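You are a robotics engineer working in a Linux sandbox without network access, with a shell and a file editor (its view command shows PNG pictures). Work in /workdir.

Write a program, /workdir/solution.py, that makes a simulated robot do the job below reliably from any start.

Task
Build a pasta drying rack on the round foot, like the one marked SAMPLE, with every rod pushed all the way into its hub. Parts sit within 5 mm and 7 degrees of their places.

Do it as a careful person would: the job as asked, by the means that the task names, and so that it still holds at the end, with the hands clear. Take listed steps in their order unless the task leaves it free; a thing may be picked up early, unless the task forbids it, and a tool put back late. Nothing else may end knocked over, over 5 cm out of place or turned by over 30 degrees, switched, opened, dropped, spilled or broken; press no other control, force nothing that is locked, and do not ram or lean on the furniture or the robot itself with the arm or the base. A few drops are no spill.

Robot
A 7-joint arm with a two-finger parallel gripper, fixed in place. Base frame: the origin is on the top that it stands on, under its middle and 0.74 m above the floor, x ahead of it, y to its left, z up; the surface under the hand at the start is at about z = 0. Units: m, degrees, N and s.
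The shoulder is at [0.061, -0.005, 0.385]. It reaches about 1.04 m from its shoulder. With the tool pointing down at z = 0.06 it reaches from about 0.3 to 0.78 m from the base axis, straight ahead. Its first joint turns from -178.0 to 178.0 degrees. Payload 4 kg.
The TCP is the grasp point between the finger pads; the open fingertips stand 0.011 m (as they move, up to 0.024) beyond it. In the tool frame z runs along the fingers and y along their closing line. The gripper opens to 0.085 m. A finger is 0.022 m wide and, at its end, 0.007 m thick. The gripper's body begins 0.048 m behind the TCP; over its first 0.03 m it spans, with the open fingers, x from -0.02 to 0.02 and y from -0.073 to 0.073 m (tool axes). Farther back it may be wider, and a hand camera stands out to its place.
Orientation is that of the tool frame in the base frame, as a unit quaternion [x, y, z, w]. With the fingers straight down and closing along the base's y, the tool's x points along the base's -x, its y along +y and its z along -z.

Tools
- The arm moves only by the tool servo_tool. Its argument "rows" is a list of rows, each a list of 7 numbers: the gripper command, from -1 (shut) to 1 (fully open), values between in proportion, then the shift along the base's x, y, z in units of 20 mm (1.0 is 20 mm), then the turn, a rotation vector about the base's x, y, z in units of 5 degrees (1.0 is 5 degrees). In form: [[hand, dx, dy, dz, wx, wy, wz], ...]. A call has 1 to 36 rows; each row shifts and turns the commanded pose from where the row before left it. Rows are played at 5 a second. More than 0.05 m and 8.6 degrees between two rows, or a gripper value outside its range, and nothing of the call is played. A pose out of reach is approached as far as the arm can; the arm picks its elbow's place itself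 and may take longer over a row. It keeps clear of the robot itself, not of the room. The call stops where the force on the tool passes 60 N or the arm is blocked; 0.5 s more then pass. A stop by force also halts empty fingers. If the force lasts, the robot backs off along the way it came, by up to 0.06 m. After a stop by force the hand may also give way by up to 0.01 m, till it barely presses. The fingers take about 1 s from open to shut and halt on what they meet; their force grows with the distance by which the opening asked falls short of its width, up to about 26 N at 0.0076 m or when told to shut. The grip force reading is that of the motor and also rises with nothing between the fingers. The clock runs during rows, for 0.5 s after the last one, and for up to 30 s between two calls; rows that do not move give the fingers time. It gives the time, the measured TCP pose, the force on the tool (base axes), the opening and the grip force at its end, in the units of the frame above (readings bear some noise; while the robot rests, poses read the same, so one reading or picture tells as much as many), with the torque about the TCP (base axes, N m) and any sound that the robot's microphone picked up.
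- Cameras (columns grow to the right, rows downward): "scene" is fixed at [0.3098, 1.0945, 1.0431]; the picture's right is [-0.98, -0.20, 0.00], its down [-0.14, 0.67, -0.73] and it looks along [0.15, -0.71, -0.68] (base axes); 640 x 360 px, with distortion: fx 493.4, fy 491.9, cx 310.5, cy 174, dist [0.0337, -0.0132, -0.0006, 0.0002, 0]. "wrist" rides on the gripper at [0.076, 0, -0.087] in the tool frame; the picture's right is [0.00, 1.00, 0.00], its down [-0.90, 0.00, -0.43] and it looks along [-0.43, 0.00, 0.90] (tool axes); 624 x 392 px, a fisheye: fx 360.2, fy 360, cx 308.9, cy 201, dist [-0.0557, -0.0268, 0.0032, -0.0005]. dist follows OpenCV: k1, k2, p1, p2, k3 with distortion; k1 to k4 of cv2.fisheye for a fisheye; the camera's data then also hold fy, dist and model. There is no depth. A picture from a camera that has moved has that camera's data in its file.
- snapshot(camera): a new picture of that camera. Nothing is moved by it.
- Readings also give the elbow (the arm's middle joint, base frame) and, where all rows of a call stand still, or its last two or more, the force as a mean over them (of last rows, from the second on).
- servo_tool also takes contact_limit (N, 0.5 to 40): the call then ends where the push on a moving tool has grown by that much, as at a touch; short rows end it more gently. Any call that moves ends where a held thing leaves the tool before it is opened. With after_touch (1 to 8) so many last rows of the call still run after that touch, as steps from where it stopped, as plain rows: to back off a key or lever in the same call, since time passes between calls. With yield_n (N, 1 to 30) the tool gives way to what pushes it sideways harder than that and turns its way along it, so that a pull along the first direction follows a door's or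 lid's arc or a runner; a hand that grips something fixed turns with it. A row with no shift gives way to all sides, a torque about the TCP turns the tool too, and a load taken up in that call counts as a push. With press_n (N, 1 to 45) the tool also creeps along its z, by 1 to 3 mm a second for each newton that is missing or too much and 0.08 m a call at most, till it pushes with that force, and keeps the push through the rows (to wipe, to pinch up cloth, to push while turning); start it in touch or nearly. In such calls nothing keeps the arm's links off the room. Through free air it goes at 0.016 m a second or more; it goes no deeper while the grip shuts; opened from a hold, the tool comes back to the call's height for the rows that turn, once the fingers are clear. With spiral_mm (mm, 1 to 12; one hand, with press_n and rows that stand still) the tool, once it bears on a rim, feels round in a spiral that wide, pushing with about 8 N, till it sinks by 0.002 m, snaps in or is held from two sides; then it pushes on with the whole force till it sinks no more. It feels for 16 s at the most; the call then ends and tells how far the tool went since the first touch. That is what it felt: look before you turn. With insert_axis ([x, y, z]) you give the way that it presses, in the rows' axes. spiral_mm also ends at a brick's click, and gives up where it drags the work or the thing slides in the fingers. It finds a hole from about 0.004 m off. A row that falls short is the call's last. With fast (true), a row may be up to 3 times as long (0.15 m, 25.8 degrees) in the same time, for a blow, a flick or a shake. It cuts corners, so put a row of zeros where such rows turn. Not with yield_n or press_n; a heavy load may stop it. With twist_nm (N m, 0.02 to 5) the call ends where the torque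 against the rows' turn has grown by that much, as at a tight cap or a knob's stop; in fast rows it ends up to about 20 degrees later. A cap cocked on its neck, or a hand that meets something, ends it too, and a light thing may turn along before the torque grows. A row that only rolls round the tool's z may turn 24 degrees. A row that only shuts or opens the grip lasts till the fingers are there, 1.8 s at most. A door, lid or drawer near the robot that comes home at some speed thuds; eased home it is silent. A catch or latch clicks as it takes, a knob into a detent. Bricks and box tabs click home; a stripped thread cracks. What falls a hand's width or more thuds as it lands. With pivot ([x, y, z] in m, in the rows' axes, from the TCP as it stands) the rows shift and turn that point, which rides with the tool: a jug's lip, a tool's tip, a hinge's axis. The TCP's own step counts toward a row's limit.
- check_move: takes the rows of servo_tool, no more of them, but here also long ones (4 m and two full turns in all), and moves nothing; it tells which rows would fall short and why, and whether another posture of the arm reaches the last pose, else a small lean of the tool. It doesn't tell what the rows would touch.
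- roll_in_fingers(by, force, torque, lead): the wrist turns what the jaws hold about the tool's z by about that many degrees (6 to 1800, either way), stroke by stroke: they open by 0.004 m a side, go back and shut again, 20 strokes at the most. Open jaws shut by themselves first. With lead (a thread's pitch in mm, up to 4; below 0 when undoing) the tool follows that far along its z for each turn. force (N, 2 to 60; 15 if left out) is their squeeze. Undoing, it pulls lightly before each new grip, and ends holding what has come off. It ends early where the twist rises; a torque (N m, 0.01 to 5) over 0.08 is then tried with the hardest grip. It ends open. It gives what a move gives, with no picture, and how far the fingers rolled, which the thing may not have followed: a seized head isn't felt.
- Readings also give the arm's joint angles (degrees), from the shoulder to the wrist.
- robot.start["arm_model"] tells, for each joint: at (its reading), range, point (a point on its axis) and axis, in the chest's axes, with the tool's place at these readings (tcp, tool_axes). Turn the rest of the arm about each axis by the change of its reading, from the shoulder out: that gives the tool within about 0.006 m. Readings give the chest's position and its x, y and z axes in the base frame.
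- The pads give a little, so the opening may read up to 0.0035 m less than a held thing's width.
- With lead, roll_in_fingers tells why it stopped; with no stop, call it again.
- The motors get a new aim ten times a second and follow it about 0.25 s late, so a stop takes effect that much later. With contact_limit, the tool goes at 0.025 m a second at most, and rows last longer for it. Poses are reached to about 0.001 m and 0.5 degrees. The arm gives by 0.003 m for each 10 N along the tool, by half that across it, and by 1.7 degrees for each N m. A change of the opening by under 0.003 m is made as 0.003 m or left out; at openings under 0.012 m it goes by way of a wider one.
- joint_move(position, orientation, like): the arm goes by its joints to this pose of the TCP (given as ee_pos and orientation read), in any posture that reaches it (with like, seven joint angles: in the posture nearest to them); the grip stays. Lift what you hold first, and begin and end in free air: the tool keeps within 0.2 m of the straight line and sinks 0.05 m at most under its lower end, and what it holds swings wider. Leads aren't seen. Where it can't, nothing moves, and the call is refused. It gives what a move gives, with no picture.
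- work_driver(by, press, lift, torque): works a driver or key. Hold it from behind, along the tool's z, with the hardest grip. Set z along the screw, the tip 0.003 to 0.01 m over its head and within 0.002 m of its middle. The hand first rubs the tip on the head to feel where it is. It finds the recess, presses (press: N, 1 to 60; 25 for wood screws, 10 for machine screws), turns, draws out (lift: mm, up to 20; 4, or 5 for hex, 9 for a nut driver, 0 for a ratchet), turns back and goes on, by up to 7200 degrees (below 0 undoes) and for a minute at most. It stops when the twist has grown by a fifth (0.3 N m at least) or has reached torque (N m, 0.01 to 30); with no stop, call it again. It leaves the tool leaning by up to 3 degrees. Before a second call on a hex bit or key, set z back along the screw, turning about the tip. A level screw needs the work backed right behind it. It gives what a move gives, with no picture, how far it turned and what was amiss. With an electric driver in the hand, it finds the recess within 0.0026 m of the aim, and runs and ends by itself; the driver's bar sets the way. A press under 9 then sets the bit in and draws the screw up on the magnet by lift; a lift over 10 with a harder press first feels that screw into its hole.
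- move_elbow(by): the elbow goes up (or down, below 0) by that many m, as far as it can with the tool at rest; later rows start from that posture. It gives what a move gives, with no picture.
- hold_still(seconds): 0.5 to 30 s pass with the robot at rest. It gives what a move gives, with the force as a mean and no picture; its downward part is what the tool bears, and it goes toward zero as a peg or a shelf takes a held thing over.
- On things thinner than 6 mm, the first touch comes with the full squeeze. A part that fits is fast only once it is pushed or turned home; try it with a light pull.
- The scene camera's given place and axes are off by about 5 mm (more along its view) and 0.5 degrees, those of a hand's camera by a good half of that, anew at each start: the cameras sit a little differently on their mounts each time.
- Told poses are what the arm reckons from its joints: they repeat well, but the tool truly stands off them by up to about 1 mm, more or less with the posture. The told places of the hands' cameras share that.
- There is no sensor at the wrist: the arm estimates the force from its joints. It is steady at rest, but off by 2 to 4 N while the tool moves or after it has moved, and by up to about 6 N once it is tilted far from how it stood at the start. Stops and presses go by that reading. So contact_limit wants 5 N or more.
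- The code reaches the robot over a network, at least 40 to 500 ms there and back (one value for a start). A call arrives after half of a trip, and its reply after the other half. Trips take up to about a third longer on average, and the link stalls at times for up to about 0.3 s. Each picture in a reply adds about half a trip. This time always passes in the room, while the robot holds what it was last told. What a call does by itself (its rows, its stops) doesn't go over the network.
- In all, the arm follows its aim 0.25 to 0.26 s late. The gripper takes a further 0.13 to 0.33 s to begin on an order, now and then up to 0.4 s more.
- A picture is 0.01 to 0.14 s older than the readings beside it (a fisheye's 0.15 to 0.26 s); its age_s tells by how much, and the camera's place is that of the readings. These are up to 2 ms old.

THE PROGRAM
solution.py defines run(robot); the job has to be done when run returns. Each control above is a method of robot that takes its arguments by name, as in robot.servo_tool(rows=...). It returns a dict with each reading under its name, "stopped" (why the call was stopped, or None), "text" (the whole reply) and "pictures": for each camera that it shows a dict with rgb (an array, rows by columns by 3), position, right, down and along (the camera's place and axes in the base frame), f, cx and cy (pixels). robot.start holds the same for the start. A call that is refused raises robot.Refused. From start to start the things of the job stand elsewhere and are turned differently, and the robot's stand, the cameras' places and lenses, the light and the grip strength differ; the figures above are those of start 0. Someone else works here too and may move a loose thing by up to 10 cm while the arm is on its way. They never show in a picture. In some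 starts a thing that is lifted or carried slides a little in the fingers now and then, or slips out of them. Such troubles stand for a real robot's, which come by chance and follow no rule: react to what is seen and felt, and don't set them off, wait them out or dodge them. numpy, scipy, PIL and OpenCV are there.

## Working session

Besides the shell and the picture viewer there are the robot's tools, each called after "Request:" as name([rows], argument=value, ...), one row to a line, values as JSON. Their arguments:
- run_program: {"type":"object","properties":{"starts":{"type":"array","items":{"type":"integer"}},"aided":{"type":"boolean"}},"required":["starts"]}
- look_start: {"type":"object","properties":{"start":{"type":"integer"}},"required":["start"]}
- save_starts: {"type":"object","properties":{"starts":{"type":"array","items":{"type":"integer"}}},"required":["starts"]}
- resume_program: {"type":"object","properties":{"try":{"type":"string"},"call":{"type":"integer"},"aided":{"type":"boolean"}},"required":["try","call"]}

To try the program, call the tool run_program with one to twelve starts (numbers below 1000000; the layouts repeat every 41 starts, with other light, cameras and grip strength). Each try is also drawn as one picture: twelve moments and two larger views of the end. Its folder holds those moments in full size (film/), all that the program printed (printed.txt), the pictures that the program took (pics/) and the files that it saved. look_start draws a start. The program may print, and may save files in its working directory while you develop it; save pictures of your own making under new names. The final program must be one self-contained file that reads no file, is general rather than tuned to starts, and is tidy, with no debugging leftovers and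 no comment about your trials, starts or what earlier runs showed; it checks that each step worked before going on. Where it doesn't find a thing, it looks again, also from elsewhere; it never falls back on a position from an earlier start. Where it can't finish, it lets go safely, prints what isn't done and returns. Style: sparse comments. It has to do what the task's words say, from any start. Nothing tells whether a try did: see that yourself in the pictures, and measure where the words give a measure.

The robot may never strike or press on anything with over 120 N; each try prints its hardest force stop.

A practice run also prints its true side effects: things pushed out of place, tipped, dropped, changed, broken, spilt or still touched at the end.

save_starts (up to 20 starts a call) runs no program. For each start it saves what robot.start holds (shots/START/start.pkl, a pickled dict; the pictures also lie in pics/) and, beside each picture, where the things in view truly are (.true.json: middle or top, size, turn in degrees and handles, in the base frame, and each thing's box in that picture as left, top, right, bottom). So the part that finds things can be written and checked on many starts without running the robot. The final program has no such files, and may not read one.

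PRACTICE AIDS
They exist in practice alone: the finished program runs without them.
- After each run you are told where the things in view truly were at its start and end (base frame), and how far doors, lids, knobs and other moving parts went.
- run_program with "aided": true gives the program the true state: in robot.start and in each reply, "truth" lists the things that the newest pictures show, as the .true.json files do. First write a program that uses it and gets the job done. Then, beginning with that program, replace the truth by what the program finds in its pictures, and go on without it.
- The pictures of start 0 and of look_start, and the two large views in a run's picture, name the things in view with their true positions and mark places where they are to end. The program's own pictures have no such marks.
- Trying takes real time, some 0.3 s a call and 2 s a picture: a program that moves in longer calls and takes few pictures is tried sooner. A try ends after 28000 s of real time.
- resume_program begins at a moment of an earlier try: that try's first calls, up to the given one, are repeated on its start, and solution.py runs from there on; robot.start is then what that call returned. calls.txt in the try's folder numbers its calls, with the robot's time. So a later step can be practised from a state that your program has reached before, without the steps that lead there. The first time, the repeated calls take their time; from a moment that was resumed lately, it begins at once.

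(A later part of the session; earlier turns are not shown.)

```bash
cd /workdir && sed -n 480,960p src/p5_job.py
```

```text
            part.p, part.R = top_place + R @ (part.p - pivot), R @ part.R

    def sight(self, pose):
        """Measures the held part and the top of the stack in one picture."""
        self.go(pose)
        view = self.look()
        if not self.feel(view):
            raise Trouble(f'the {self.held.kind} is not seen properly in the fingers')
        if not self.refresh_top([view]):
            raise Trouble('the rack is not where it was')

    def fetch(self, part, costs):
        """Picks a part up and lifts it; one that is awkward to take is first moved to a better place."""
        angles = grasp_angles(part)
        if (self.pick_costs(part, angles) + costs(part, angles)).min() > AWKWARD:
            part = self.shift(part, self.parking(part))
        self.pick(part, lambda angles: costs(part, angles))
        self.lift()

    def add_part(self, kind):
        arm, below = self.arm, self.stack[-1]
        part = min(self.of_kind(kind) or [self.seek(kind)], key=lambda part: flat(part.p - below.p))
        for _ in range(3):
            if not part.upright:
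                part = self.shift(part, self.parking(part))
        if not part.upright:
            raise Trouble(f'the {kind} could not be stood up')
        self.fetch(part, lambda part, angles: self.seat_choice(part, angles, seat_on(below, kind)))
        seat = seat_on(below, kind)
        headings = seat.yaw + PEG_TURN.get(kind, 0) + np.arange(4) * 90
        poses = placings(self.held, seat.p, grid(headings, [level_pitch(self.held)], [0]))
        cost = self.seat_costs(poses, self.room(), self.span)
        if np.isinf(cost.min()):
            raise Trouble(f'the {kind} sits badly in the fingers')
        pose = poses[cost.argmin()]
        sights = np.array([moved(pose, 0.045 * UP - back * toward(pose[3])) for back in (0.05, 0.04, 0.025)])
        for offset in ((0, 0), (0, 0), (0.0025, 0), (-0.0025, 0), (0, 0.0025), (0, -0.0025)):
            self.sight(sights[np.argmin(posture(sights)[2].clip(0.85))])
            if self.find_socket(seat_on(below, kind).p + spin(UP * pose[3])[:, :2] @ offset, pose[3]):
                break
        else:
            raise Trouble(f'the {kind} did not go onto its peg')
        self.straighten()
        part = self.let_go()
        if not self.find_seated(part):
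            self.lost.append(part)
        if self.stack[-1] is below:
            raise Trouble(f'the {kind} does not sit on its peg')

    def find_socket(self, point, heading):
        """Tries the held part on the peg at several turns, and pushes it home at the one where it sinks most."""
        arm = self.arm

        def pose_at(turn):
            return placings(self.held, point, [[heading + turn, level_pitch(self.held), 0]])[0]

        def rise():
            self.line(np.r_[arm.pose[:2], max(arm.pose[2], pose_at(0)[2] + 0.019), arm.pose[3:]])

        def peck(turn):
            pose = pose_at(turn)
            rise()
            self.line(np.r_[pose[:2], arm.pose[2], pose[3:]], 0.015)
            self.line(moved(pose, 0.018 * UP), 0.012, rest=1)
            self.line(moved(pose, -0.002 * UP), 0.0015, rest=1, contact_limit=13)
            return arm.p[2] - pose[2]

        heights = {}
        for turn in range(-44, 47, 4) if self.held.kind == 'knob' else (0, 4, -4, 8, -8):
            heights[turn] = peck(turn)
            if heights[turn] < 0.0105:
                break
        best = min(heights, key=heights.get)
        height = heights[best] if best == turn else peck(best)
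        if 0.002 < height < max(0.0105, np.median(list(heights.values())) - 0.0015):
            self.line(moved(pose_at(best), -0.01 * UP), 0.0015, rest=1, contact_limit=32)
            self.feel(self.look())
        if self.carried().p[2] < point[2] + 0.008:
            return True
        rise()
        return False

    def straighten(self):
        """With the newest part still held, takes the lean out of the stack."""
        lean = at(self.stack[0].p - self.carried().p, 0)
        lean *= np.clip(flat(lean) - 0.001, 0, 0.005) / (flat(lean) + 1e-9)
        self.line(placings(self.held, self.carried().p + lean + 0.0005 * UP, [self.arm.pose[3:]])[0], 0.002, rest=1)

    def find_seated(self, part):
        """Tells whether the part is on top of the stack; one that cannot be pressed home there counts as loose."""
        seat = seat_on(self.stack[-1], part.kind)
        for press in range(3):
            starts = [(0, 0, z) for z in (0, 0.007, PEG_H)] + [(x, y, PEG_H) for x, y in grid(*[[-0.004, 0.004]] * 2)]
            quality, found = measure(seat, [self.look()], [0.002, 0.002, 0.004], [0, 0, 0], starts=starts)
            height = found.p[2] - seat.p[2]
            if quality < (0.55 if part.kind == 'post' else 0.62):
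                return False
            if height > 0.009 or press == 2 or height < 0.0025 and (press or part.kind != 'knob'):
                break
            self.press_down(found)
        if height > 0.0045:
            self.loose.append(found)
        else:
            yaw = seat.yaw + wrap(part.yaw - seat.yaw, 90) / 2 * (part.kind != 'knob')
            self.stack.append(Part.standing(part.kind, seat.p, yaw))
        return True

    def press_down(self, part):
        """Presses on a part's top with the shut fingers, and comes back."""
        arm, back = self.arm, self.arm.pose
        top = part.point(HEIGHT[part.kind] + PEG_H * (part.kind in PEG_TURN))
        poses = backed(poses_at(top, grid([back[3]], PITCHES, [0])), tip_depth(0))
        pose = poses[np.argmin(self.seat_costs(poses, self.room(), 0.) + 4 * lean_cost(poses))]
        arm.grip(0.006)
        self.line(moved(pose, 0.03 * UP))
        self.line(moved(pose, 0.008 * UP), 0.01)
        self.line(moved(pose, -0.025 * UP), 0.0015, rest=1, contact_limit=40)
        self.line(moved(pose, 0.03 * UP), 0.01)
        arm.opening = 0.07
        self.line(back, rest=4)

    # ------------------------------------------------------------ the rods

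    def take_rod(self, home):
        """Picks up a rod in a way that suits its place; a fallen one goes by way of a cradle."""
        by_pitch = entry_costs(home, grid(PITCHES, ROLLS), self.room()).reshape(len(PITCHES), -1).min(1)

        def costs(_, angles):
            return by_pitch[np.searchsorted(PITCHES, angles[:, 1])]

        def rating(rod):
            angles = grasp_angles(rod)
            cost = min((self.pick_costs(rod, angles) + costs(rod, angles)).min(), 99)
            return cost / 4 + 12 * flat(rod.p - self.stack[0].p) - 30 * (not rod.cradled and self.setbacks < 4) + 3 * self.variety(1)[0]

        rod = min(self.of_kind('rod'), key=rating)
        if not rod.cradled:
            self.pick(rod, lambda angles: np.abs(angles[:, 1] - 7.5) / 10)
            self.lift()
            rod = self.put_away()
        self.fetch(rod, costs)

    def rod_pose(self, key, angles, out, up=0., side=0., dip=0.):
        """The pose, turned about as the angles say, that holds the rod in line with its hole and that far out."""
        home, R = self.home(key), frames(np.r_[0, 0, 0, angles])
        R = spin(np.degrees(np.cross(R @ self.held.axis, home.axis - np.radians(dip) * UP))) @ R
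        return placings(Part('rod', self.held.point(NOSE)), home.point(NOSE - out) + up * UP + side * home.R[:, 0], [angles_of(R)])[0]

    def add_rod(self, key):
        hub, home = self.stack[key[0]], self.home(key)
        if not self.of_kind('rod'):
            self.seek('rod')
        self.unseen.discard(key)
        self.take_rod(home)
        cost = entry_costs(home, grid([level_pitch(self.held)], ROLLS), self.room())
        if np.isinf(cost.min()):
            raise Trouble('the rod sits badly in the fingers')
        pose_at = functools.partial(self.rod_pose, key, [bearing(home.axis), level_pitch(self.held), ROLLS[cost.argmin()]])
        self.sight(pose_at(*SIGHT))
        if self.slid:
            raise Trouble('the rod slid in the fingers')
        gap = self.push_home(hub, pose_at) if self.enter_hole(hub, pose_at) else np.inf
        if gap > 0.009 and self.draw_out(hub, pose_at):
            raise Trouble('a rod did not go into its hole')
        self.line(pose_at(np.clip(gap - 0.001, -0.0005, 0.012), dip=-1.5), 0.002, rest=1)
        self.let_go()
        view = self.look()
        self.refresh_top([view])
        if gap < 0.0018 and fit_spoke(self.home(key), [view])[0] > 0.5:
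            self.spokes[key] = self.home(key)
        elif not self.check_spoke(key, []):
            raise Trouble('a rod did not stay in its hole')

    def enter_hole(self, hub, pose_at):
        """Leans the rod's tip on the hole's lower rim and slides it up till the hub slips over it."""
        side = (0, 0, 0.001, -0.001)[self.setbacks % 4]
        self.line(pose_at(0.034, SIGHT[1] - 0.01))
        self.line(pose_at(0.028, -0.001, side), 0.015, rest=2)
        for approach, top in (((24, 20, 17), 3.5), ((), 6)):
            way = [(out, -1) for out in approach] + [(15, up) for up in np.arange(-1, top + 0.1, 0.5)] + [(14, top / 2), (13, 0)]
            self.trace([pose_at(out / 1000, up / 1000, side) for out, up in way])
            if self.tip_gap(hub) < 0.0165:
                return True
        return False

    def rock(self, pose_at, start, end, up, swing, dip=1.):
        """Moves the rod along its hole, rocking it up and down so that it does not bind."""
        outs = np.r_[np.linspace(start, end, 13), np.full(4, end)]
        self.trace([pose_at(out, up + swing * np.sin(np.pi / 4 * k), dip=dip) for k, out in enumerate(outs)])

    def push_home(self, hub, pose_at):
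        """Pushes the rod to the end of its hole; returns the gap that is left."""
        start, end = 0.013, -0.002
        for up, swing in ROCKING:
            self.rock(pose_at, start, end, up, swing)
            start, end, gap = 0.004, -0.003, self.tip_gap(hub)
            if gap < 0.0018:
                break
        return gap

    def draw_out(self, hub, pose_at):
        """Draws the rod out of its hole, and lifts it only if the hub has stayed behind; tells whether it has."""
        for up, swing in ROCKING[1:]:
            self.line(pose_at(0.013), 0.002)
            self.rock(pose_at, 0.013, 0.026, up, swing, 0.)
            if self.tip_gap(hub, 0.6) > 0.02:
                self.line(pose_at(0.04), 0.005)
                return self.line(pose_at(0.04, SIGHT[1] - 0.01))
        return False

    def tip_gap(self, hub, needed=0.3):
        """How far the held rod's tip is from the end of its hole, going by where the hub is seen."""
        view = self.look()
        rod = self.held.carried_to(view.p, view.R)
        axes = Part.lying('rod', rod.p, bearing(rod.axis)).R
        gap = (hub.p - rod.point(ROD_HALF)) @ axes[:, 2] - HOLE_END
        starts = [(0, 0, z) for z in sorted(np.arange(0, 0.022, 0.003) - gap, key=abs)] + [(x, 0, 0.004) for x in (-0.003, 0.003)]
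        quality, found = measure(hub, [view], [0.005, 0, 0.01], [0, 0, 0], axes, starts=starts)
        return gap + (found.p - hub.p) @ axes[:, 2] if quality > needed else np.inf

    def home(self, key):
        return spoke(self.stack[key[0]], key[1])

    def offset(self, key):
        """How far a rod in its hole has swung sideways at its outer end, and how far it stands out."""
        home = self.home(key)
        side, _, along = (self.spokes[key].point(-ROD_HALF) - home.point(-ROD_HALF)) @ home.R
        return side, -along

    def is_home(self, key):
        return key in self.spokes and self.offset(key)[1] < 0.002 + 0.0005 * self.pushed.count(key)

    def find_spoke(self, key, views):
        """Measures the rod in a hole, with more looks if anything is amiss; tells whether it is there."""
        for distance in (0, 0.16, 0.21):
            if distance:
                views = self.look_twice(at(self.home(key).p, self.stack[-1].middle[2]), distance)
                self.refresh_top(views)
            quality, rod = fit_spoke(self.home(key), views)
            self.spokes[key] = rod if quality > 0.5 else self.home(key)
            if quality > 0.5 and (distance or self.is_home(key)):
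                self.unseen.discard(key)
                return True
        del self.spokes[key]
        self.unseen.add(key)
        return False

    def check_spoke(self, key, views):
        if not self.find_spoke(key, views):
            self.lost.append(Part('rod', at(self.home(key).p, 0)))
        return key in self.spokes

    def straddle(self, key, side, travel=0.):
        """Puts the open fingers around the outer end of a rod, that far to the side of its line."""
        rod, home = self.spokes[key], self.home(key)
        end = at(home.point(0.012 - self.offset(key)[1] - ROD_HALF), rod.point(0.012 - ROD_HALF)[2]) + side * home.R[:, 0]
        poses = backed(poses_at(end, grid(bearing(home.axis) + [0, 180], range(-60, 61, 10), ROLLS)), 0.014)
        room, balls, self.arm.opening = self.room([rod]), hand_balls(0.05), 0.05
        cost = np.max([room.cost(p, balls) for p in (moved(poses, travel * (home.axis + UP)), backed(poses, 0.02), backed(poses, 0.04))], 0)
        cost += (poses[:, 5] / 20) ** 2 + lean_cost(poses) / 4
        self.line(poses[self.go_to_best(backed(poses, 0.04), cost, 'the end of a rod is out of reach')], 0.012, rest=2)

    def unstraddle(self):
        self.held = None
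        self.arm.grip(0.03)
        self.line(backed(self.arm.pose, 0.04), 0.012)

    def align(self, key, overshoot):
        """Brings a rod in line by all but shutting the fingers on its outer end."""
        self.straddle(key, -overshoot * np.sign(self.offset(key)[0]))
        self.arm.grip(0.014)
        self.unstraddle()

    def push_in(self, key):
        """Takes a rod that stands out of its hole by the outer end, lifts it level and pushes it home."""
        arm, out = self.arm, self.offset(key)[1]
        self.straddle(key, 0., out + 0.005)
        if abs(arm.grip(0) - BODY_WIDTH['rod']) > 0.0025:
            raise Trouble('the fingers missed the end of a rod')
        self.held, self.span = hanging(self.home(key), out).seen_from(arm.p, arm.R), BODY_WIDTH['rod']
        pose_at = functools.partial(self.rod_pose, key, arm.pose[3:])
        self.line(pose_at(out), 0.002)
        self.rock(pose_at, out, -0.003, 0., 0., 0.)
        self.line(pose_at(-0.001, dip=-2.), 0.002, rest=1)
        self.unstraddle()
        self.pushed.append(key)
        if not (self.check_spoke(key, []) and self.is_home(key)):
            raise Trouble('a rod did not go all the way in')

    # ------------------------------------------------------------ checking and recovering

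    def find_rack(self):
        """Measures where the top of the rack is; returns the views."""
        foot, top = self.stack[0], self.stack[-1]
        views = self.look_twice(top.point(HEIGHT[top.kind]), 0.18)
        if not self.refresh_top(views):
            places = find_standing('foot', views, 3, self.taken(foot), (foot.p, 0.13)) + [(0, top.p)]
            quality, found = max((fit_standing(top.kind, views, at(spot, top.p[2])) for _, spot in places), key=lambda f: f[0])
            if quality < 0.45:
                raise Trouble('the rack was not found again')
            self.rack_moved(found.p, wrap(found.yaw - top.yaw, 90) * (top.kind != 'knob'))
        return views

    def right_stack(self, foot):
        """Takes a stack that has stuck at a lean by its top, and brings that back over the foot."""
        top, width = self.stack[-1], grip_width(self.stack[-1])
        poses, self.arm.opening = grasps(top, grasp_angles(top)), gape(width)
        cost = self.seat_costs(poses, self.room([top]), width) + lean_cost(poses)
        pose = poses[self.go_to_best(backed(poses, HOVER), cost, 'the top of the rack is out of reach')]
        self.line(moved(pose, 0.002 * UP), 0.008, rest=1)
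        self.arm.grip(0)
        self.line(moved(pose, at(foot.p - top.p, -0.001)), 0.001, rest=1)
        self.arm.grip(gape(width))
        self.line(backed(self.arm.pose, HOVER), 0.012)
        self.rack_moved(at(foot.p, top.p[2]))

    def check_rack(self):
        """Looks whether the rack stands straight, with all its rods in."""
        views = self.find_rack()
        quality, foot = measure(self.stack[0], views, [0.008, 0.008, 0], [0, 0, 0], starts=NEARBY)
        if quality > 0.45 and flat(foot.p - self.stack[-1].p) > 0.004:
            self.right_stack(foot)
            views = self.find_rack()
        doubtful = list(self.unseen)
        for key in list(self.spokes):
            self.check_spoke(key, views)
        for key in doubtful:
            self.find_spoke(key, views)

    def on_rack(self, part):
        """Looks whether a part that was lost at the rack has stayed where it was to go."""
        level, hole = (self.pending() or [(0, None)])[0]
        if part.kind == 'rod':
            if hole is not None and np.linalg.norm(part.p - self.home((level, hole)).p) < 0.025:
                return self.find_spoke((level, hole), [])
        elif level and part.kind == ORDER[level] and hole is None and flat(part.p - self.stack[-1].p) < 0.06:
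            seat = seat_on(self.stack[-1], part.kind)
            self.look_at(seat.point(HEIGHT[part.kind]), 0.12)
            return self.find_seated(seat)
        return False

    def free_hand(self):
        arm = self.arm
        self.look()
        if self.held:
            self.put_away()
        else:
            arm.grip(min(gape(self.span), 0.085))
            if self.room().check(arm.pose[None], self.hand())[0][0] < 0.02:
                self.line(backed(arm.pose, 0.05), 0.012)

    def recover(self):
        self.free_hand()
        self.lost = [part for part in self.lost if not self.on_rack(part)]
        if self.stack:
            self.check_rack()
        while self.lost:
            part = self.lost.pop()
            self.seek(part.kind, part.middle)

    def attempt(self, step):
        for self.setbacks in range(8):
            try:
                if self.setbacks:
                    self.recover()
                return step()
            except (Trouble, self.robot.Refused) as trouble:
                print(f'Setback: {trouble}.')
        raise Trouble('too many setbacks')

    def pending(self):
        """What is left to do, in order, as (level, hole); without a hole it is the level's own part."""
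        steps = [(level, hole) for level, kind in enumerate(ORDER) for hole in (None, 0, 2, 1, 3)[:5 if kind == 'hub' else 1]]
        return [(level, hole) for level, hole in steps if (level >= len(self.stack) if hole is None else not self.is_home((level, hole)))]

    def advance(self):
        for level, hole in self.pending()[:1]:
            if hole is None:
                self.add_part(ORDER[level])
            elif (level, hole) in self.spokes:
                self.push_in((level, hole))
            else:
                self.add_rod((level, hole))

    def finish(self):
        self.check_rack()
        for overshoot in (0.0015, 0.003):
            askew = [key for key in self.spokes if abs(self.offset(key)[0]) > 0.004]
            if self.pending() or not askew:
                return
            for key in askew:
                with contextlib.suppress(NoWay):
                    self.align(key, overshoot)
            self.check_rack()

    def build(self):
        for step in (self.survey, self.take_stock, self.place_foot, self.clear_site):
            self.attempt(step)
        for _ in range(40):
            if not self.pending():
                self.attempt(self.finish)
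            if not self.pending():
                return
            self.attempt(self.advance)


def run(robot):
    job = Job(robot)
    try:
        job.build()
    except Trouble as trouble:
        print(f'Giving up: {trouble}.')
        with contextlib.suppress(Trouble, robot.Refused):
            job.free_hand()
    left = [ORDER[level] if hole is None else f'a rod of hub {level - 1}' for level, hole in job.pending()]
    print(f'Not in place: {", ".join(left)}.' if left else 'The rack is built.')
```

```bash
cd /workdir && cat src/p2c_fit.py src/p4_arm.py
```

```text
# ---------------------------------------------------------------- measuring things

NEARBY = np.vstack([np.zeros(3), 0.006 * toward(np.arange(0, 360, 90)), 0.012 * toward(np.arange(0, 360, 45))])


def outline(kind, eye):
    """Points and tangents of the edges that a turned part shows to an eye, in its own frame."""
    r, z = np.array(PROFILE[kind]).T
    normal = unit(np.c_[np.diff(z), -np.diff(r)])
    level = normal[:, 0] * r[:-1] - normal[:, 1] * (eye[2] - z[:-1])
    points, tangents = [], []
    for j in range(1, len(r) - 1):
        out = toward(np.linspace(0, 360, int(24 + 900 * r[j]), endpoint=False))
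        below, above = (normal[k, 0] * (out @ eye) > level[k] for k in (j - 1, j))
        keep = (below != above) | (below & (normal[j - 1] @ normal[j] < (0.8 if kind == 'rod' else 0.3)))
        points.append(out[keep] * r[j] + z[j] * UP)
        tangents.append(np.cross(UP, out[keep]))
        if abs(level[j]) < normal[j, 0] * flat(eye):
            t = np.linspace(0, 1, int((z[j + 1] - z[j]) / 0.003) + 3)[1:-1, None]
            graze = np.degrees(np.arccos(level[j] / normal[j, 0] / flat(eye)))
            for out in toward(bearing(eye) + np.array([-graze, graze])):
                a, b = out * r[j] + z[j] * UP, out * r[j + 1] + z[j + 1] * UP
                points.append(a + t * (b - a))
                tangents.append(unit(b - a) + 0 * t)
    points, tangents = np.vstack(points), np.vstack(tangents)
    ray = points[:, None] + unit(eye - points)[:, None] * np.geomspace(0.003, 0.18, 40)[:, None]
    peg = PEG_H * (kind in PEG_TURN)
    solid = np.interp(ray[..., 2], z[1:] + np.arange(len(z) - 1) * 1e-9, r[1:], left=0)
    solid = np.maximum(solid, 0.011 * ((ray[..., 2] > z[-1]) & (ray[..., 2] < z[-1] + peg)))
    keep = np.all(flat(ray) > solid - 0.0004, 1)
    return points[keep], tangents[keep]


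def peg_outline(kind, eye):
    base, t = HEIGHT[kind] * UP, np.linspace(-0.75, 0.75, 7)[:, None]
    points, tangents = [], []
    for out in toward(PEG_TURN[kind] + np.arange(4) * 90.):
        side = np.cross(UP, out)
        for z in (PEG_H, 0.)[:1 + int(out @ eye > 0.025)]:
            points.append(base + z * UP + PEG_HALF * (out + t * side))
            tangents.append(side + 0 * t)
        if max(out @ eye, side @ eye) > 0.025:
            points.append(base + PEG_HALF * (out + side) + (1 + t[1::2]) * PEG_H / 2 * UP)
            tangents.append(UP + 0 * t[1::2])
    return np.vstack(points), np.vstack(tangents)


def contrast(view, points, tangents, offsets):
    """Colour change across edges at the given offsets (px), with their pixels and normals."""
    uv = view.pixels(points)
    along = unit(view.pixels(points + 1e-4 * tangents) - uv + 1e-12)
    normal = along[:, ::-1] * [1, -1]
    spots = uv[:, None] + offsets[:, None] * normal[:, None]
    step = sum(k * sample(view.smooth, spots + (k * 0.6 * normal + j * along)[:, None]) for k in (-1, 1) for j in (-1, 0, 1))
    return np.linalg.norm(step, axis=-1) / 3.6, uv, normal


def peg_turn(kind, views, p, R=np.eye(3)):
    """The turn about its own axis at which a part's peg fits the pictures best."""
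    angles, scores = np.arange(0, 90, 2.), []
    for turned in R @ spin(angles[:, None] * UP):
        total = []
        for view in views:
            points, tangents = peg_outline(kind, (view.eye - p) @ turned)
            edge = contrast(view, p + points @ turned.T, tangents @ turned.T, np.array([-0.8, 0, 0.8]))[0]
            total.append(np.sqrt(edge.max(1)).mean())
        scores.append(np.mean(total))
    return angles[np.argmax(scores)]


def fit(kind, views, place, spread, widths=(10, 6, 3, 2, 1.5, 1.5), peg=False, start=0., upto=np.inf):
    """Fits place(x) -> (position, rotation) to the part's edges; x has the given spread about 0.

    Returns x, and for the worst view the share of the edges that lie where they should.
    """
    spread = np.asarray(spread, float)
    x = start + 0 * spread
    for width in widths:
        offsets = np.arange(-width, width + 0.1, 0.5)
        found, (p, R) = [], place(x)
        for view in views:
            eye = (view.eye - p) @ R
            points, tangents = map(np.vstack, zip(*[part(kind, eye) for part in (outline, peg_outline)[:1 + peg]]))
            seen = view.sees(p + points @ R.T, view.pixels(p + points @ R.T)) & (points[:, 2] < upto)
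            if seen.sum() < 12:
                return x, 0.
            edge, uv, normal = contrast(view, p + points[seen] @ R.T, tangents[seen] @ R.T, offsets)
            left, middle, right = edge[:, :-2], edge[:, 1:-1], edge[:, 2:]
            peak = offsets[1:-1] + 0.25 * (left - right) / np.minimum(left - 2 * middle + right, -1e-6)
            merit = np.sqrt(middle) * ((middle > left) & (middle >= right)) * np.exp(-(offsets[1:-1] / width) ** 2)
            best = np.arange(len(uv)), merit.argmax(1)
            trust = np.clip((middle[best] - 2.5) / 6, 0, 1) * (merit[best] > 0)
            found.append((points[seen], uv + normal * np.clip(peak[best], -width, width)[:, None], normal, trust))

        def misses(x):
            p, R = place(x)
            return np.concatenate([dot(v.pixels(p + f[0] @ R.T) - f[1], f[2]) for v, f in zip(views, found)])

        miss, trust = misses(x), np.concatenate([f[3] for f in found])
        slope = np.array([misses(x + d) - miss for d in np.diag(spread * 0.01)]).T * 100
        change = np.zeros(len(x))
        for scale in np.maximum(np.array([0.7, 0.35, 0.2, 0.2]) * width, 0.5):
            weight = trust / (1 + ((miss + slope @ change) / scale) ** 2) ** 2 / scale ** 2 / 6
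            change = -np.linalg.solve(slope.T * weight @ slope + np.eye(len(x)), slope.T * weight @ miss + x / spread)
        x = x + change * spread
    good = np.split((np.abs(misses(x)) < 1.2) & (trust > 0.2), np.cumsum([len(f[3]) for f in found])[:-1])
    return x, min(g.mean() for g in good)


def measure(part, views, shift, turn, axes=np.eye(3), pivot=None, starts=((0, 0, 0),), **options):
    """(quality, part) after fitting, with the spreads of shift and turn given in the axes."""
    pivot = part.p if pivot is None else pivot

    def place(x):
        turned = spin(axes @ x[3:])
        return pivot + axes @ x[:3] + turned @ (part.p - pivot), turned @ part.R

    best = 0., part
    for start in starts:
        x, quality = fit(part.kind, views, place, np.r_[shift, turn] + 1e-7, start=np.pad(start, (0, 6 - len(start))), **options)
        if quality > best[0] + 0.05:
            best = quality, Part(part.kind, *place(x))
        if quality > 0.75:
            break
    return best


def end_shift(rod, views, way, reach=0.012):
    """By how much the rod must slide that way for its ends to fit the edges best."""
    shifts = np.arange(-reach, reach, 0.0002)
    total, count = 0 * shifts, 0 * shifts + 2
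    for view in views:
        points, tangents = outline('rod', (view.eye - rod.p) @ rod.R)
        ends = (np.abs(tangents[:, 2]) < 0.9) & (points[:, 2] * (way @ rod.axis) > 0)
        points = (rod.p + shifts[:, None, None] * way + points[ends] @ rod.R.T).reshape(-1, 3)
        edge, uv, _ = contrast(view, points, np.tile(tangents[ends] @ rod.R.T, (len(shifts), 1)), np.zeros(1))
        seen = view.sees(points, uv).reshape(len(shifts), -1)
        total += (np.log(edge + 2).reshape(seen.shape) * seen).sum(1)
        count += seen.sum(1)
    return shifts[np.argmax(total / count * (1 - 0.2 * np.abs(shifts) / reach) - np.abs(shifts))]


def fit_standing(kind, views, p):
    """(quality, part) for a part that stands upright near p."""
    quality, part = measure(Part(kind, p), views, [0.01, 0.01, 0], [0, 0, 0])
    if kind in PEG_TURN and quality > 0.4:
        part = Part.standing(kind, part.p, peg_turn(kind, views, part.p))
        part = measure(part, views, [0.003, 0.003, 0], [0, 0, 5], widths=(2.5, 2, 1.5, 1.5), peg=True)[1]
    return quality, part


def fallen_guesses(kind, view, spot, count=4):
    """The likeliest ways for a part to rest near the spot, going by the edges in one view."""
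    spots = spot + grid(*[np.arange(-0.14, 0.14, 0.004)] * 2, [0])
    spots = spots[view.read(view.wood, spots + RADIUS[kind] * UP)[0] > 0.5]
    step = {'rod': 3, 'post': 5}.get(kind, 15)
    ways = [(turn, tilt) for tilt in RESTING_TILTS[kind] for turn in range(0, (180 if kind == 'rod' else 360) if tilt % 180 else 1, step)]
    scores = np.zeros((len(ways), len(spots)))
    for score, way in zip(scores, ways if len(spots) else ()):
        part = Part.resting(kind, np.zeros(3), *way)
        edge, along = (a @ part.R.T for a in outline(kind, (view.eye - spot - part.p) @ part.R))
        edge, along = (a[np.linspace(0, len(a) - 1, 44).astype(int)] for a in (edge + part.p, along))
        across = 0.0025 * unit(np.cross(along, view.eye - spot - edge))
        ends = PROFILE[kind][0][1] + 0.003, PROFILE[kind][-1][1] - 0.003 + PEG_H * (kind in PEG_TURN)
        wood, seen = view.read(view.wood, spots[:, None] + part.point(np.linspace(*ends, 14)[:, None]))
        solid = (1 - ((1 - wood) * seen).mean(1)) ** 6 * (seen.mean(1) > 0.25)
        keep = solid > 0.3
        if keep.any():
            (a, seen_a), (b, seen_b) = (view.read(view.smooth, spots[keep, None] + edge + k * across) for k in (-1, 1))
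            seen = seen_a & seen_b
            score[keep] = solid[keep] * (np.tanh(np.linalg.norm(a - b, axis=-1) / 45) * seen).sum(1) / (seen.sum(1) + 15)
    guesses, (turns, tilts) = [], np.array(ways).T
    while len(guesses) < count and scores.max(initial=0) > 0.15:
        i, j = np.unravel_index(scores.argmax(), scores.shape)
        guesses.append(Part.resting(kind, spots[j], *ways[i]))
        alike = (tilts == tilts[i]) & (np.abs(wrap(turns - turns[i], 180 if kind == 'rod' else 360)) < 25)
        scores[np.ix_(alike, flat(spots - spots[j]) < 0.02)] = 0
    return guesses


def fit_fallen(kind, views, spot):
    """(quality, part) for a part that rests near the spot in any way, on the table or on other things."""
    found = [(0., None)]
    for view in views:
        for guess in fallen_guesses(kind, view, spot):
            ray, slopes = view.eye - guess.middle, (0, 10, -10) if kind in ('rod', 'post') else (0,)
            axes = Part.lying(kind, guess.p, guess.yaw - 90).R
            for rise, slope in grid([0, 0.012, 0.024], slopes):
                turned = spin(slope * axes[:, 0]) @ guess.R
                part = Part(kind, guess.middle + ray * rise / ray[2] - MIDDLE[kind] * turned[:, 2], turned)
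                quality, part = measure(part, views, [0.008] * 3, [8, 8, 0], part.R, part.middle)
                if kind in PEG_TURN:
                    quality -= 0.2 * (1 - share_of(views, 'wood', part.point(HEIGHT[kind] + 0.008)[None])[0])
                core = part.middle + np.linspace(-0.07, 0.07, 15)[:, None] * part.axis * (kind == 'rod')
                if part.middle[2] > RADIUS[kind] * (kind != 'foot') - 0.008 and share_of(views, 'wood', core).mean() > 0.4:
                    found.append((quality, part))
    return max(found, key=lambda f: f[0])


def hanging(home, out, swing=0.):
    """A rod in its hole. The farther it stands out of it, the more it droops."""
    mouth, turned = home.point(NOSE), spin(swing * UP) @ spin(-DROOP / (1 - 50 * out) * home.R[:, 0])
    return Part('rod', mouth + turned @ (home.point(-out) - mouth), turned @ home.R)


def fit_spoke(home, views):
    """(quality, rod) for the rod in a hole."""
    mouth, starts = home.point(NOSE), [(0, 0, 0, 0, swing) for swing in (0, 2.5, -2.5, 5, -5, 7.5, -7.5)]
    views = [view for view in views if view.read(view.wood, hanging(home, 0).point(np.array([[-0.07], [-0.09]])))[1].all()]
    found = [measure(hanging(home, out), views, [0.001, 0.0005, 0.004], [0.7, 4, 0], home.R, mouth, starts, upto=-0.03)
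             for out in (0, 0.006, 0.011) if views]
    quality, rod = max(found, key=lambda f: f[0] - 8 * abs((f[1].p - home.p) @ home.axis), default=(0., home))
    swing = bearing(mouth - rod.point(-ROD_HALF)) - bearing(home.axis)
    rod = hanging(home, 0, swing)
    return quality, hanging(home, end_shift(rod, views, -rod.axis - 0.4 * UP), swing)


def fit_mount(views, foot):
    """The camera's offset from its told place, from views of the foot in each of which the arm errs a little."""
    def place(x):
        for view, error in zip(views, x[8:].reshape(-1, 3)):
            view.remount(x[2:8] + np.pad(error, (0, 3)))
        return foot.p + [x[0], x[1], 0], foot.R

    spread = np.repeat([0.01, 0.003, 0.3, 0.0005], [2, 3, 3, 3 * len(views)])
    x, quality = fit('foot', views, place, spread, (14, 10, 6, 3, 2, 1.5, 1.5))
    place(x)
    return quality, x[2:8]


# ---------------------------------------------------------------- the arm

class Arm:
    """Moves the hand and keeps track of the pose that it was last told."""

    def __init__(self, robot):
        self.robot = robot
        self.read(robot.start)
        self.opening = 0. if self.reading['finger_force'] > 8 else min(self.width, 0.085)
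        self.pose = np.r_[self.p, azimuth(self.p) + self.reading['joint angles'][6], 0, 0]
        self.settle()

    def read(self, reading):
        self.reading = reading
        self.p = np.array(reading['ee_pos'], float)
        self.R = Rot.from_quat(reading['orientation']).as_matrix()
        self.width = reading['grip_width']

    def settle(self):
        self.pose = np.r_[self.p, self.pose[3:] + wrap(angles_of(self.R) - self.pose[3:])]
        self.aim_p, self.aim_R = self.p.copy(), self.R.copy()

    def play(self, poses, rest=0, **options):
        """Plays one row for each pose; tells whether the hand got to the last."""
        poses = np.vstack([poses] + [poses[-1]] * rest)
        poses[:, 3] = self.pose[3] + wrap(np.diff(poses[:, 3], prepend=self.pose[3])).cumsum()
        p = np.vstack([self.aim_p, poses[:, :3]])
        R = np.concatenate([[self.aim_R], frames(poses)])
        turns = Rot.from_matrix(R[1:] @ R[:-1].transpose(0, 2, 1)).as_rotvec(degrees=True)
        hand = np.full(len(poses), np.clip(self.opening / 0.0425 - 1, -1, 1))
        rows = np.c_[hand, np.diff(p, axis=0) / 0.02, turns / 5].round(6)
        for i in range(0, len(rows), 36):
            self.read(self.robot.servo_tool(rows=rows[i:i + 36].tolist(), **options))
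            k = min(i + 36, len(rows))
            self.pose, self.aim_p, self.aim_R = poses[k - 1], p[k], R[k]
            miss = Rot.from_matrix(self.R @ R[k].T).as_rotvec(degrees=True)
            if self.reading['stopped'] or np.linalg.norm(self.p - p[k]) > 0.012 or np.linalg.norm(miss) > 3:
                # An arm that only gives under a load keeps its aim.
                if self.reading['stopped'] or np.linalg.norm(self.reading['force']) < 12:
                    self.settle()
                return False
        if rest and not options:
            self.aim_p = self.aim_p + 0.3 * (self.p - self.aim_p)
            self.aim_R = spin(0.3 * miss) @ self.aim_R
        return True

    def line(self, goal, step=0.02, rest=0, **options):
        goal = np.array(goal, float)
        goal[3] = self.pose[3] + wrap(goal[3] - self.pose[3])
        d = goal - self.pose
        n = int(max(np.linalg.norm(d[:3]) / step, np.abs(d[3:]).sum() / 6)) + 1
        return self.play(np.linspace(self.pose, goal, n + 1)[1:], rest, **options)

    def follow(self, legs):
        """Plays a route in stages, between which the elbow is kept from swinging out."""
        poses = np.vstack([np.vstack([leg[::-2][::-1], leg[-1]]) for leg in legs] or [self.pose])
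        stages = np.array_split(poses, len(poses) // 16 + 1)
        for stage in stages:
            arrived = self.play(stage, rest=int(stage is stages[-1]))
            self.raise_elbow()
            if not arrived:
                return False
        return True

    def grip(self, opening):
        self.opening = opening
        hand = float(np.clip(opening / 0.0425 - 1, -1, 1))
        self.read(self.robot.servo_tool(rows=[[hand, 0, 0, 0, 0, 0, 0]]))
        return self.width

    def raise_elbow(self):
        sag = posture(self.pose[None])[0][0, 2] - self.reading['elbow'][2]
        if sag > 0.012 and not self.reading['stopped']:
            self.read(self.robot.move_elbow(by=float(min(sag, 0.1))))

    def wound_up(self):
        return abs(self.reading['joint angles'][2]) > 75

    def unwind(self):
        """Brings the shoulder's joints back to their usual posture, with the hand where it is."""
        q = self.reading['joint angles']
        like = [float(azimuth(self.p)), abs(q[1]), 0., q[3], 0., q[5], q[6]]
        with contextlib.suppress(self.robot.Refused):
            self.read(self.robot.joint_move(position=self.reading['ee_pos'], orientation=self.reading['orientation'], like=like))
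            self.settle()
```

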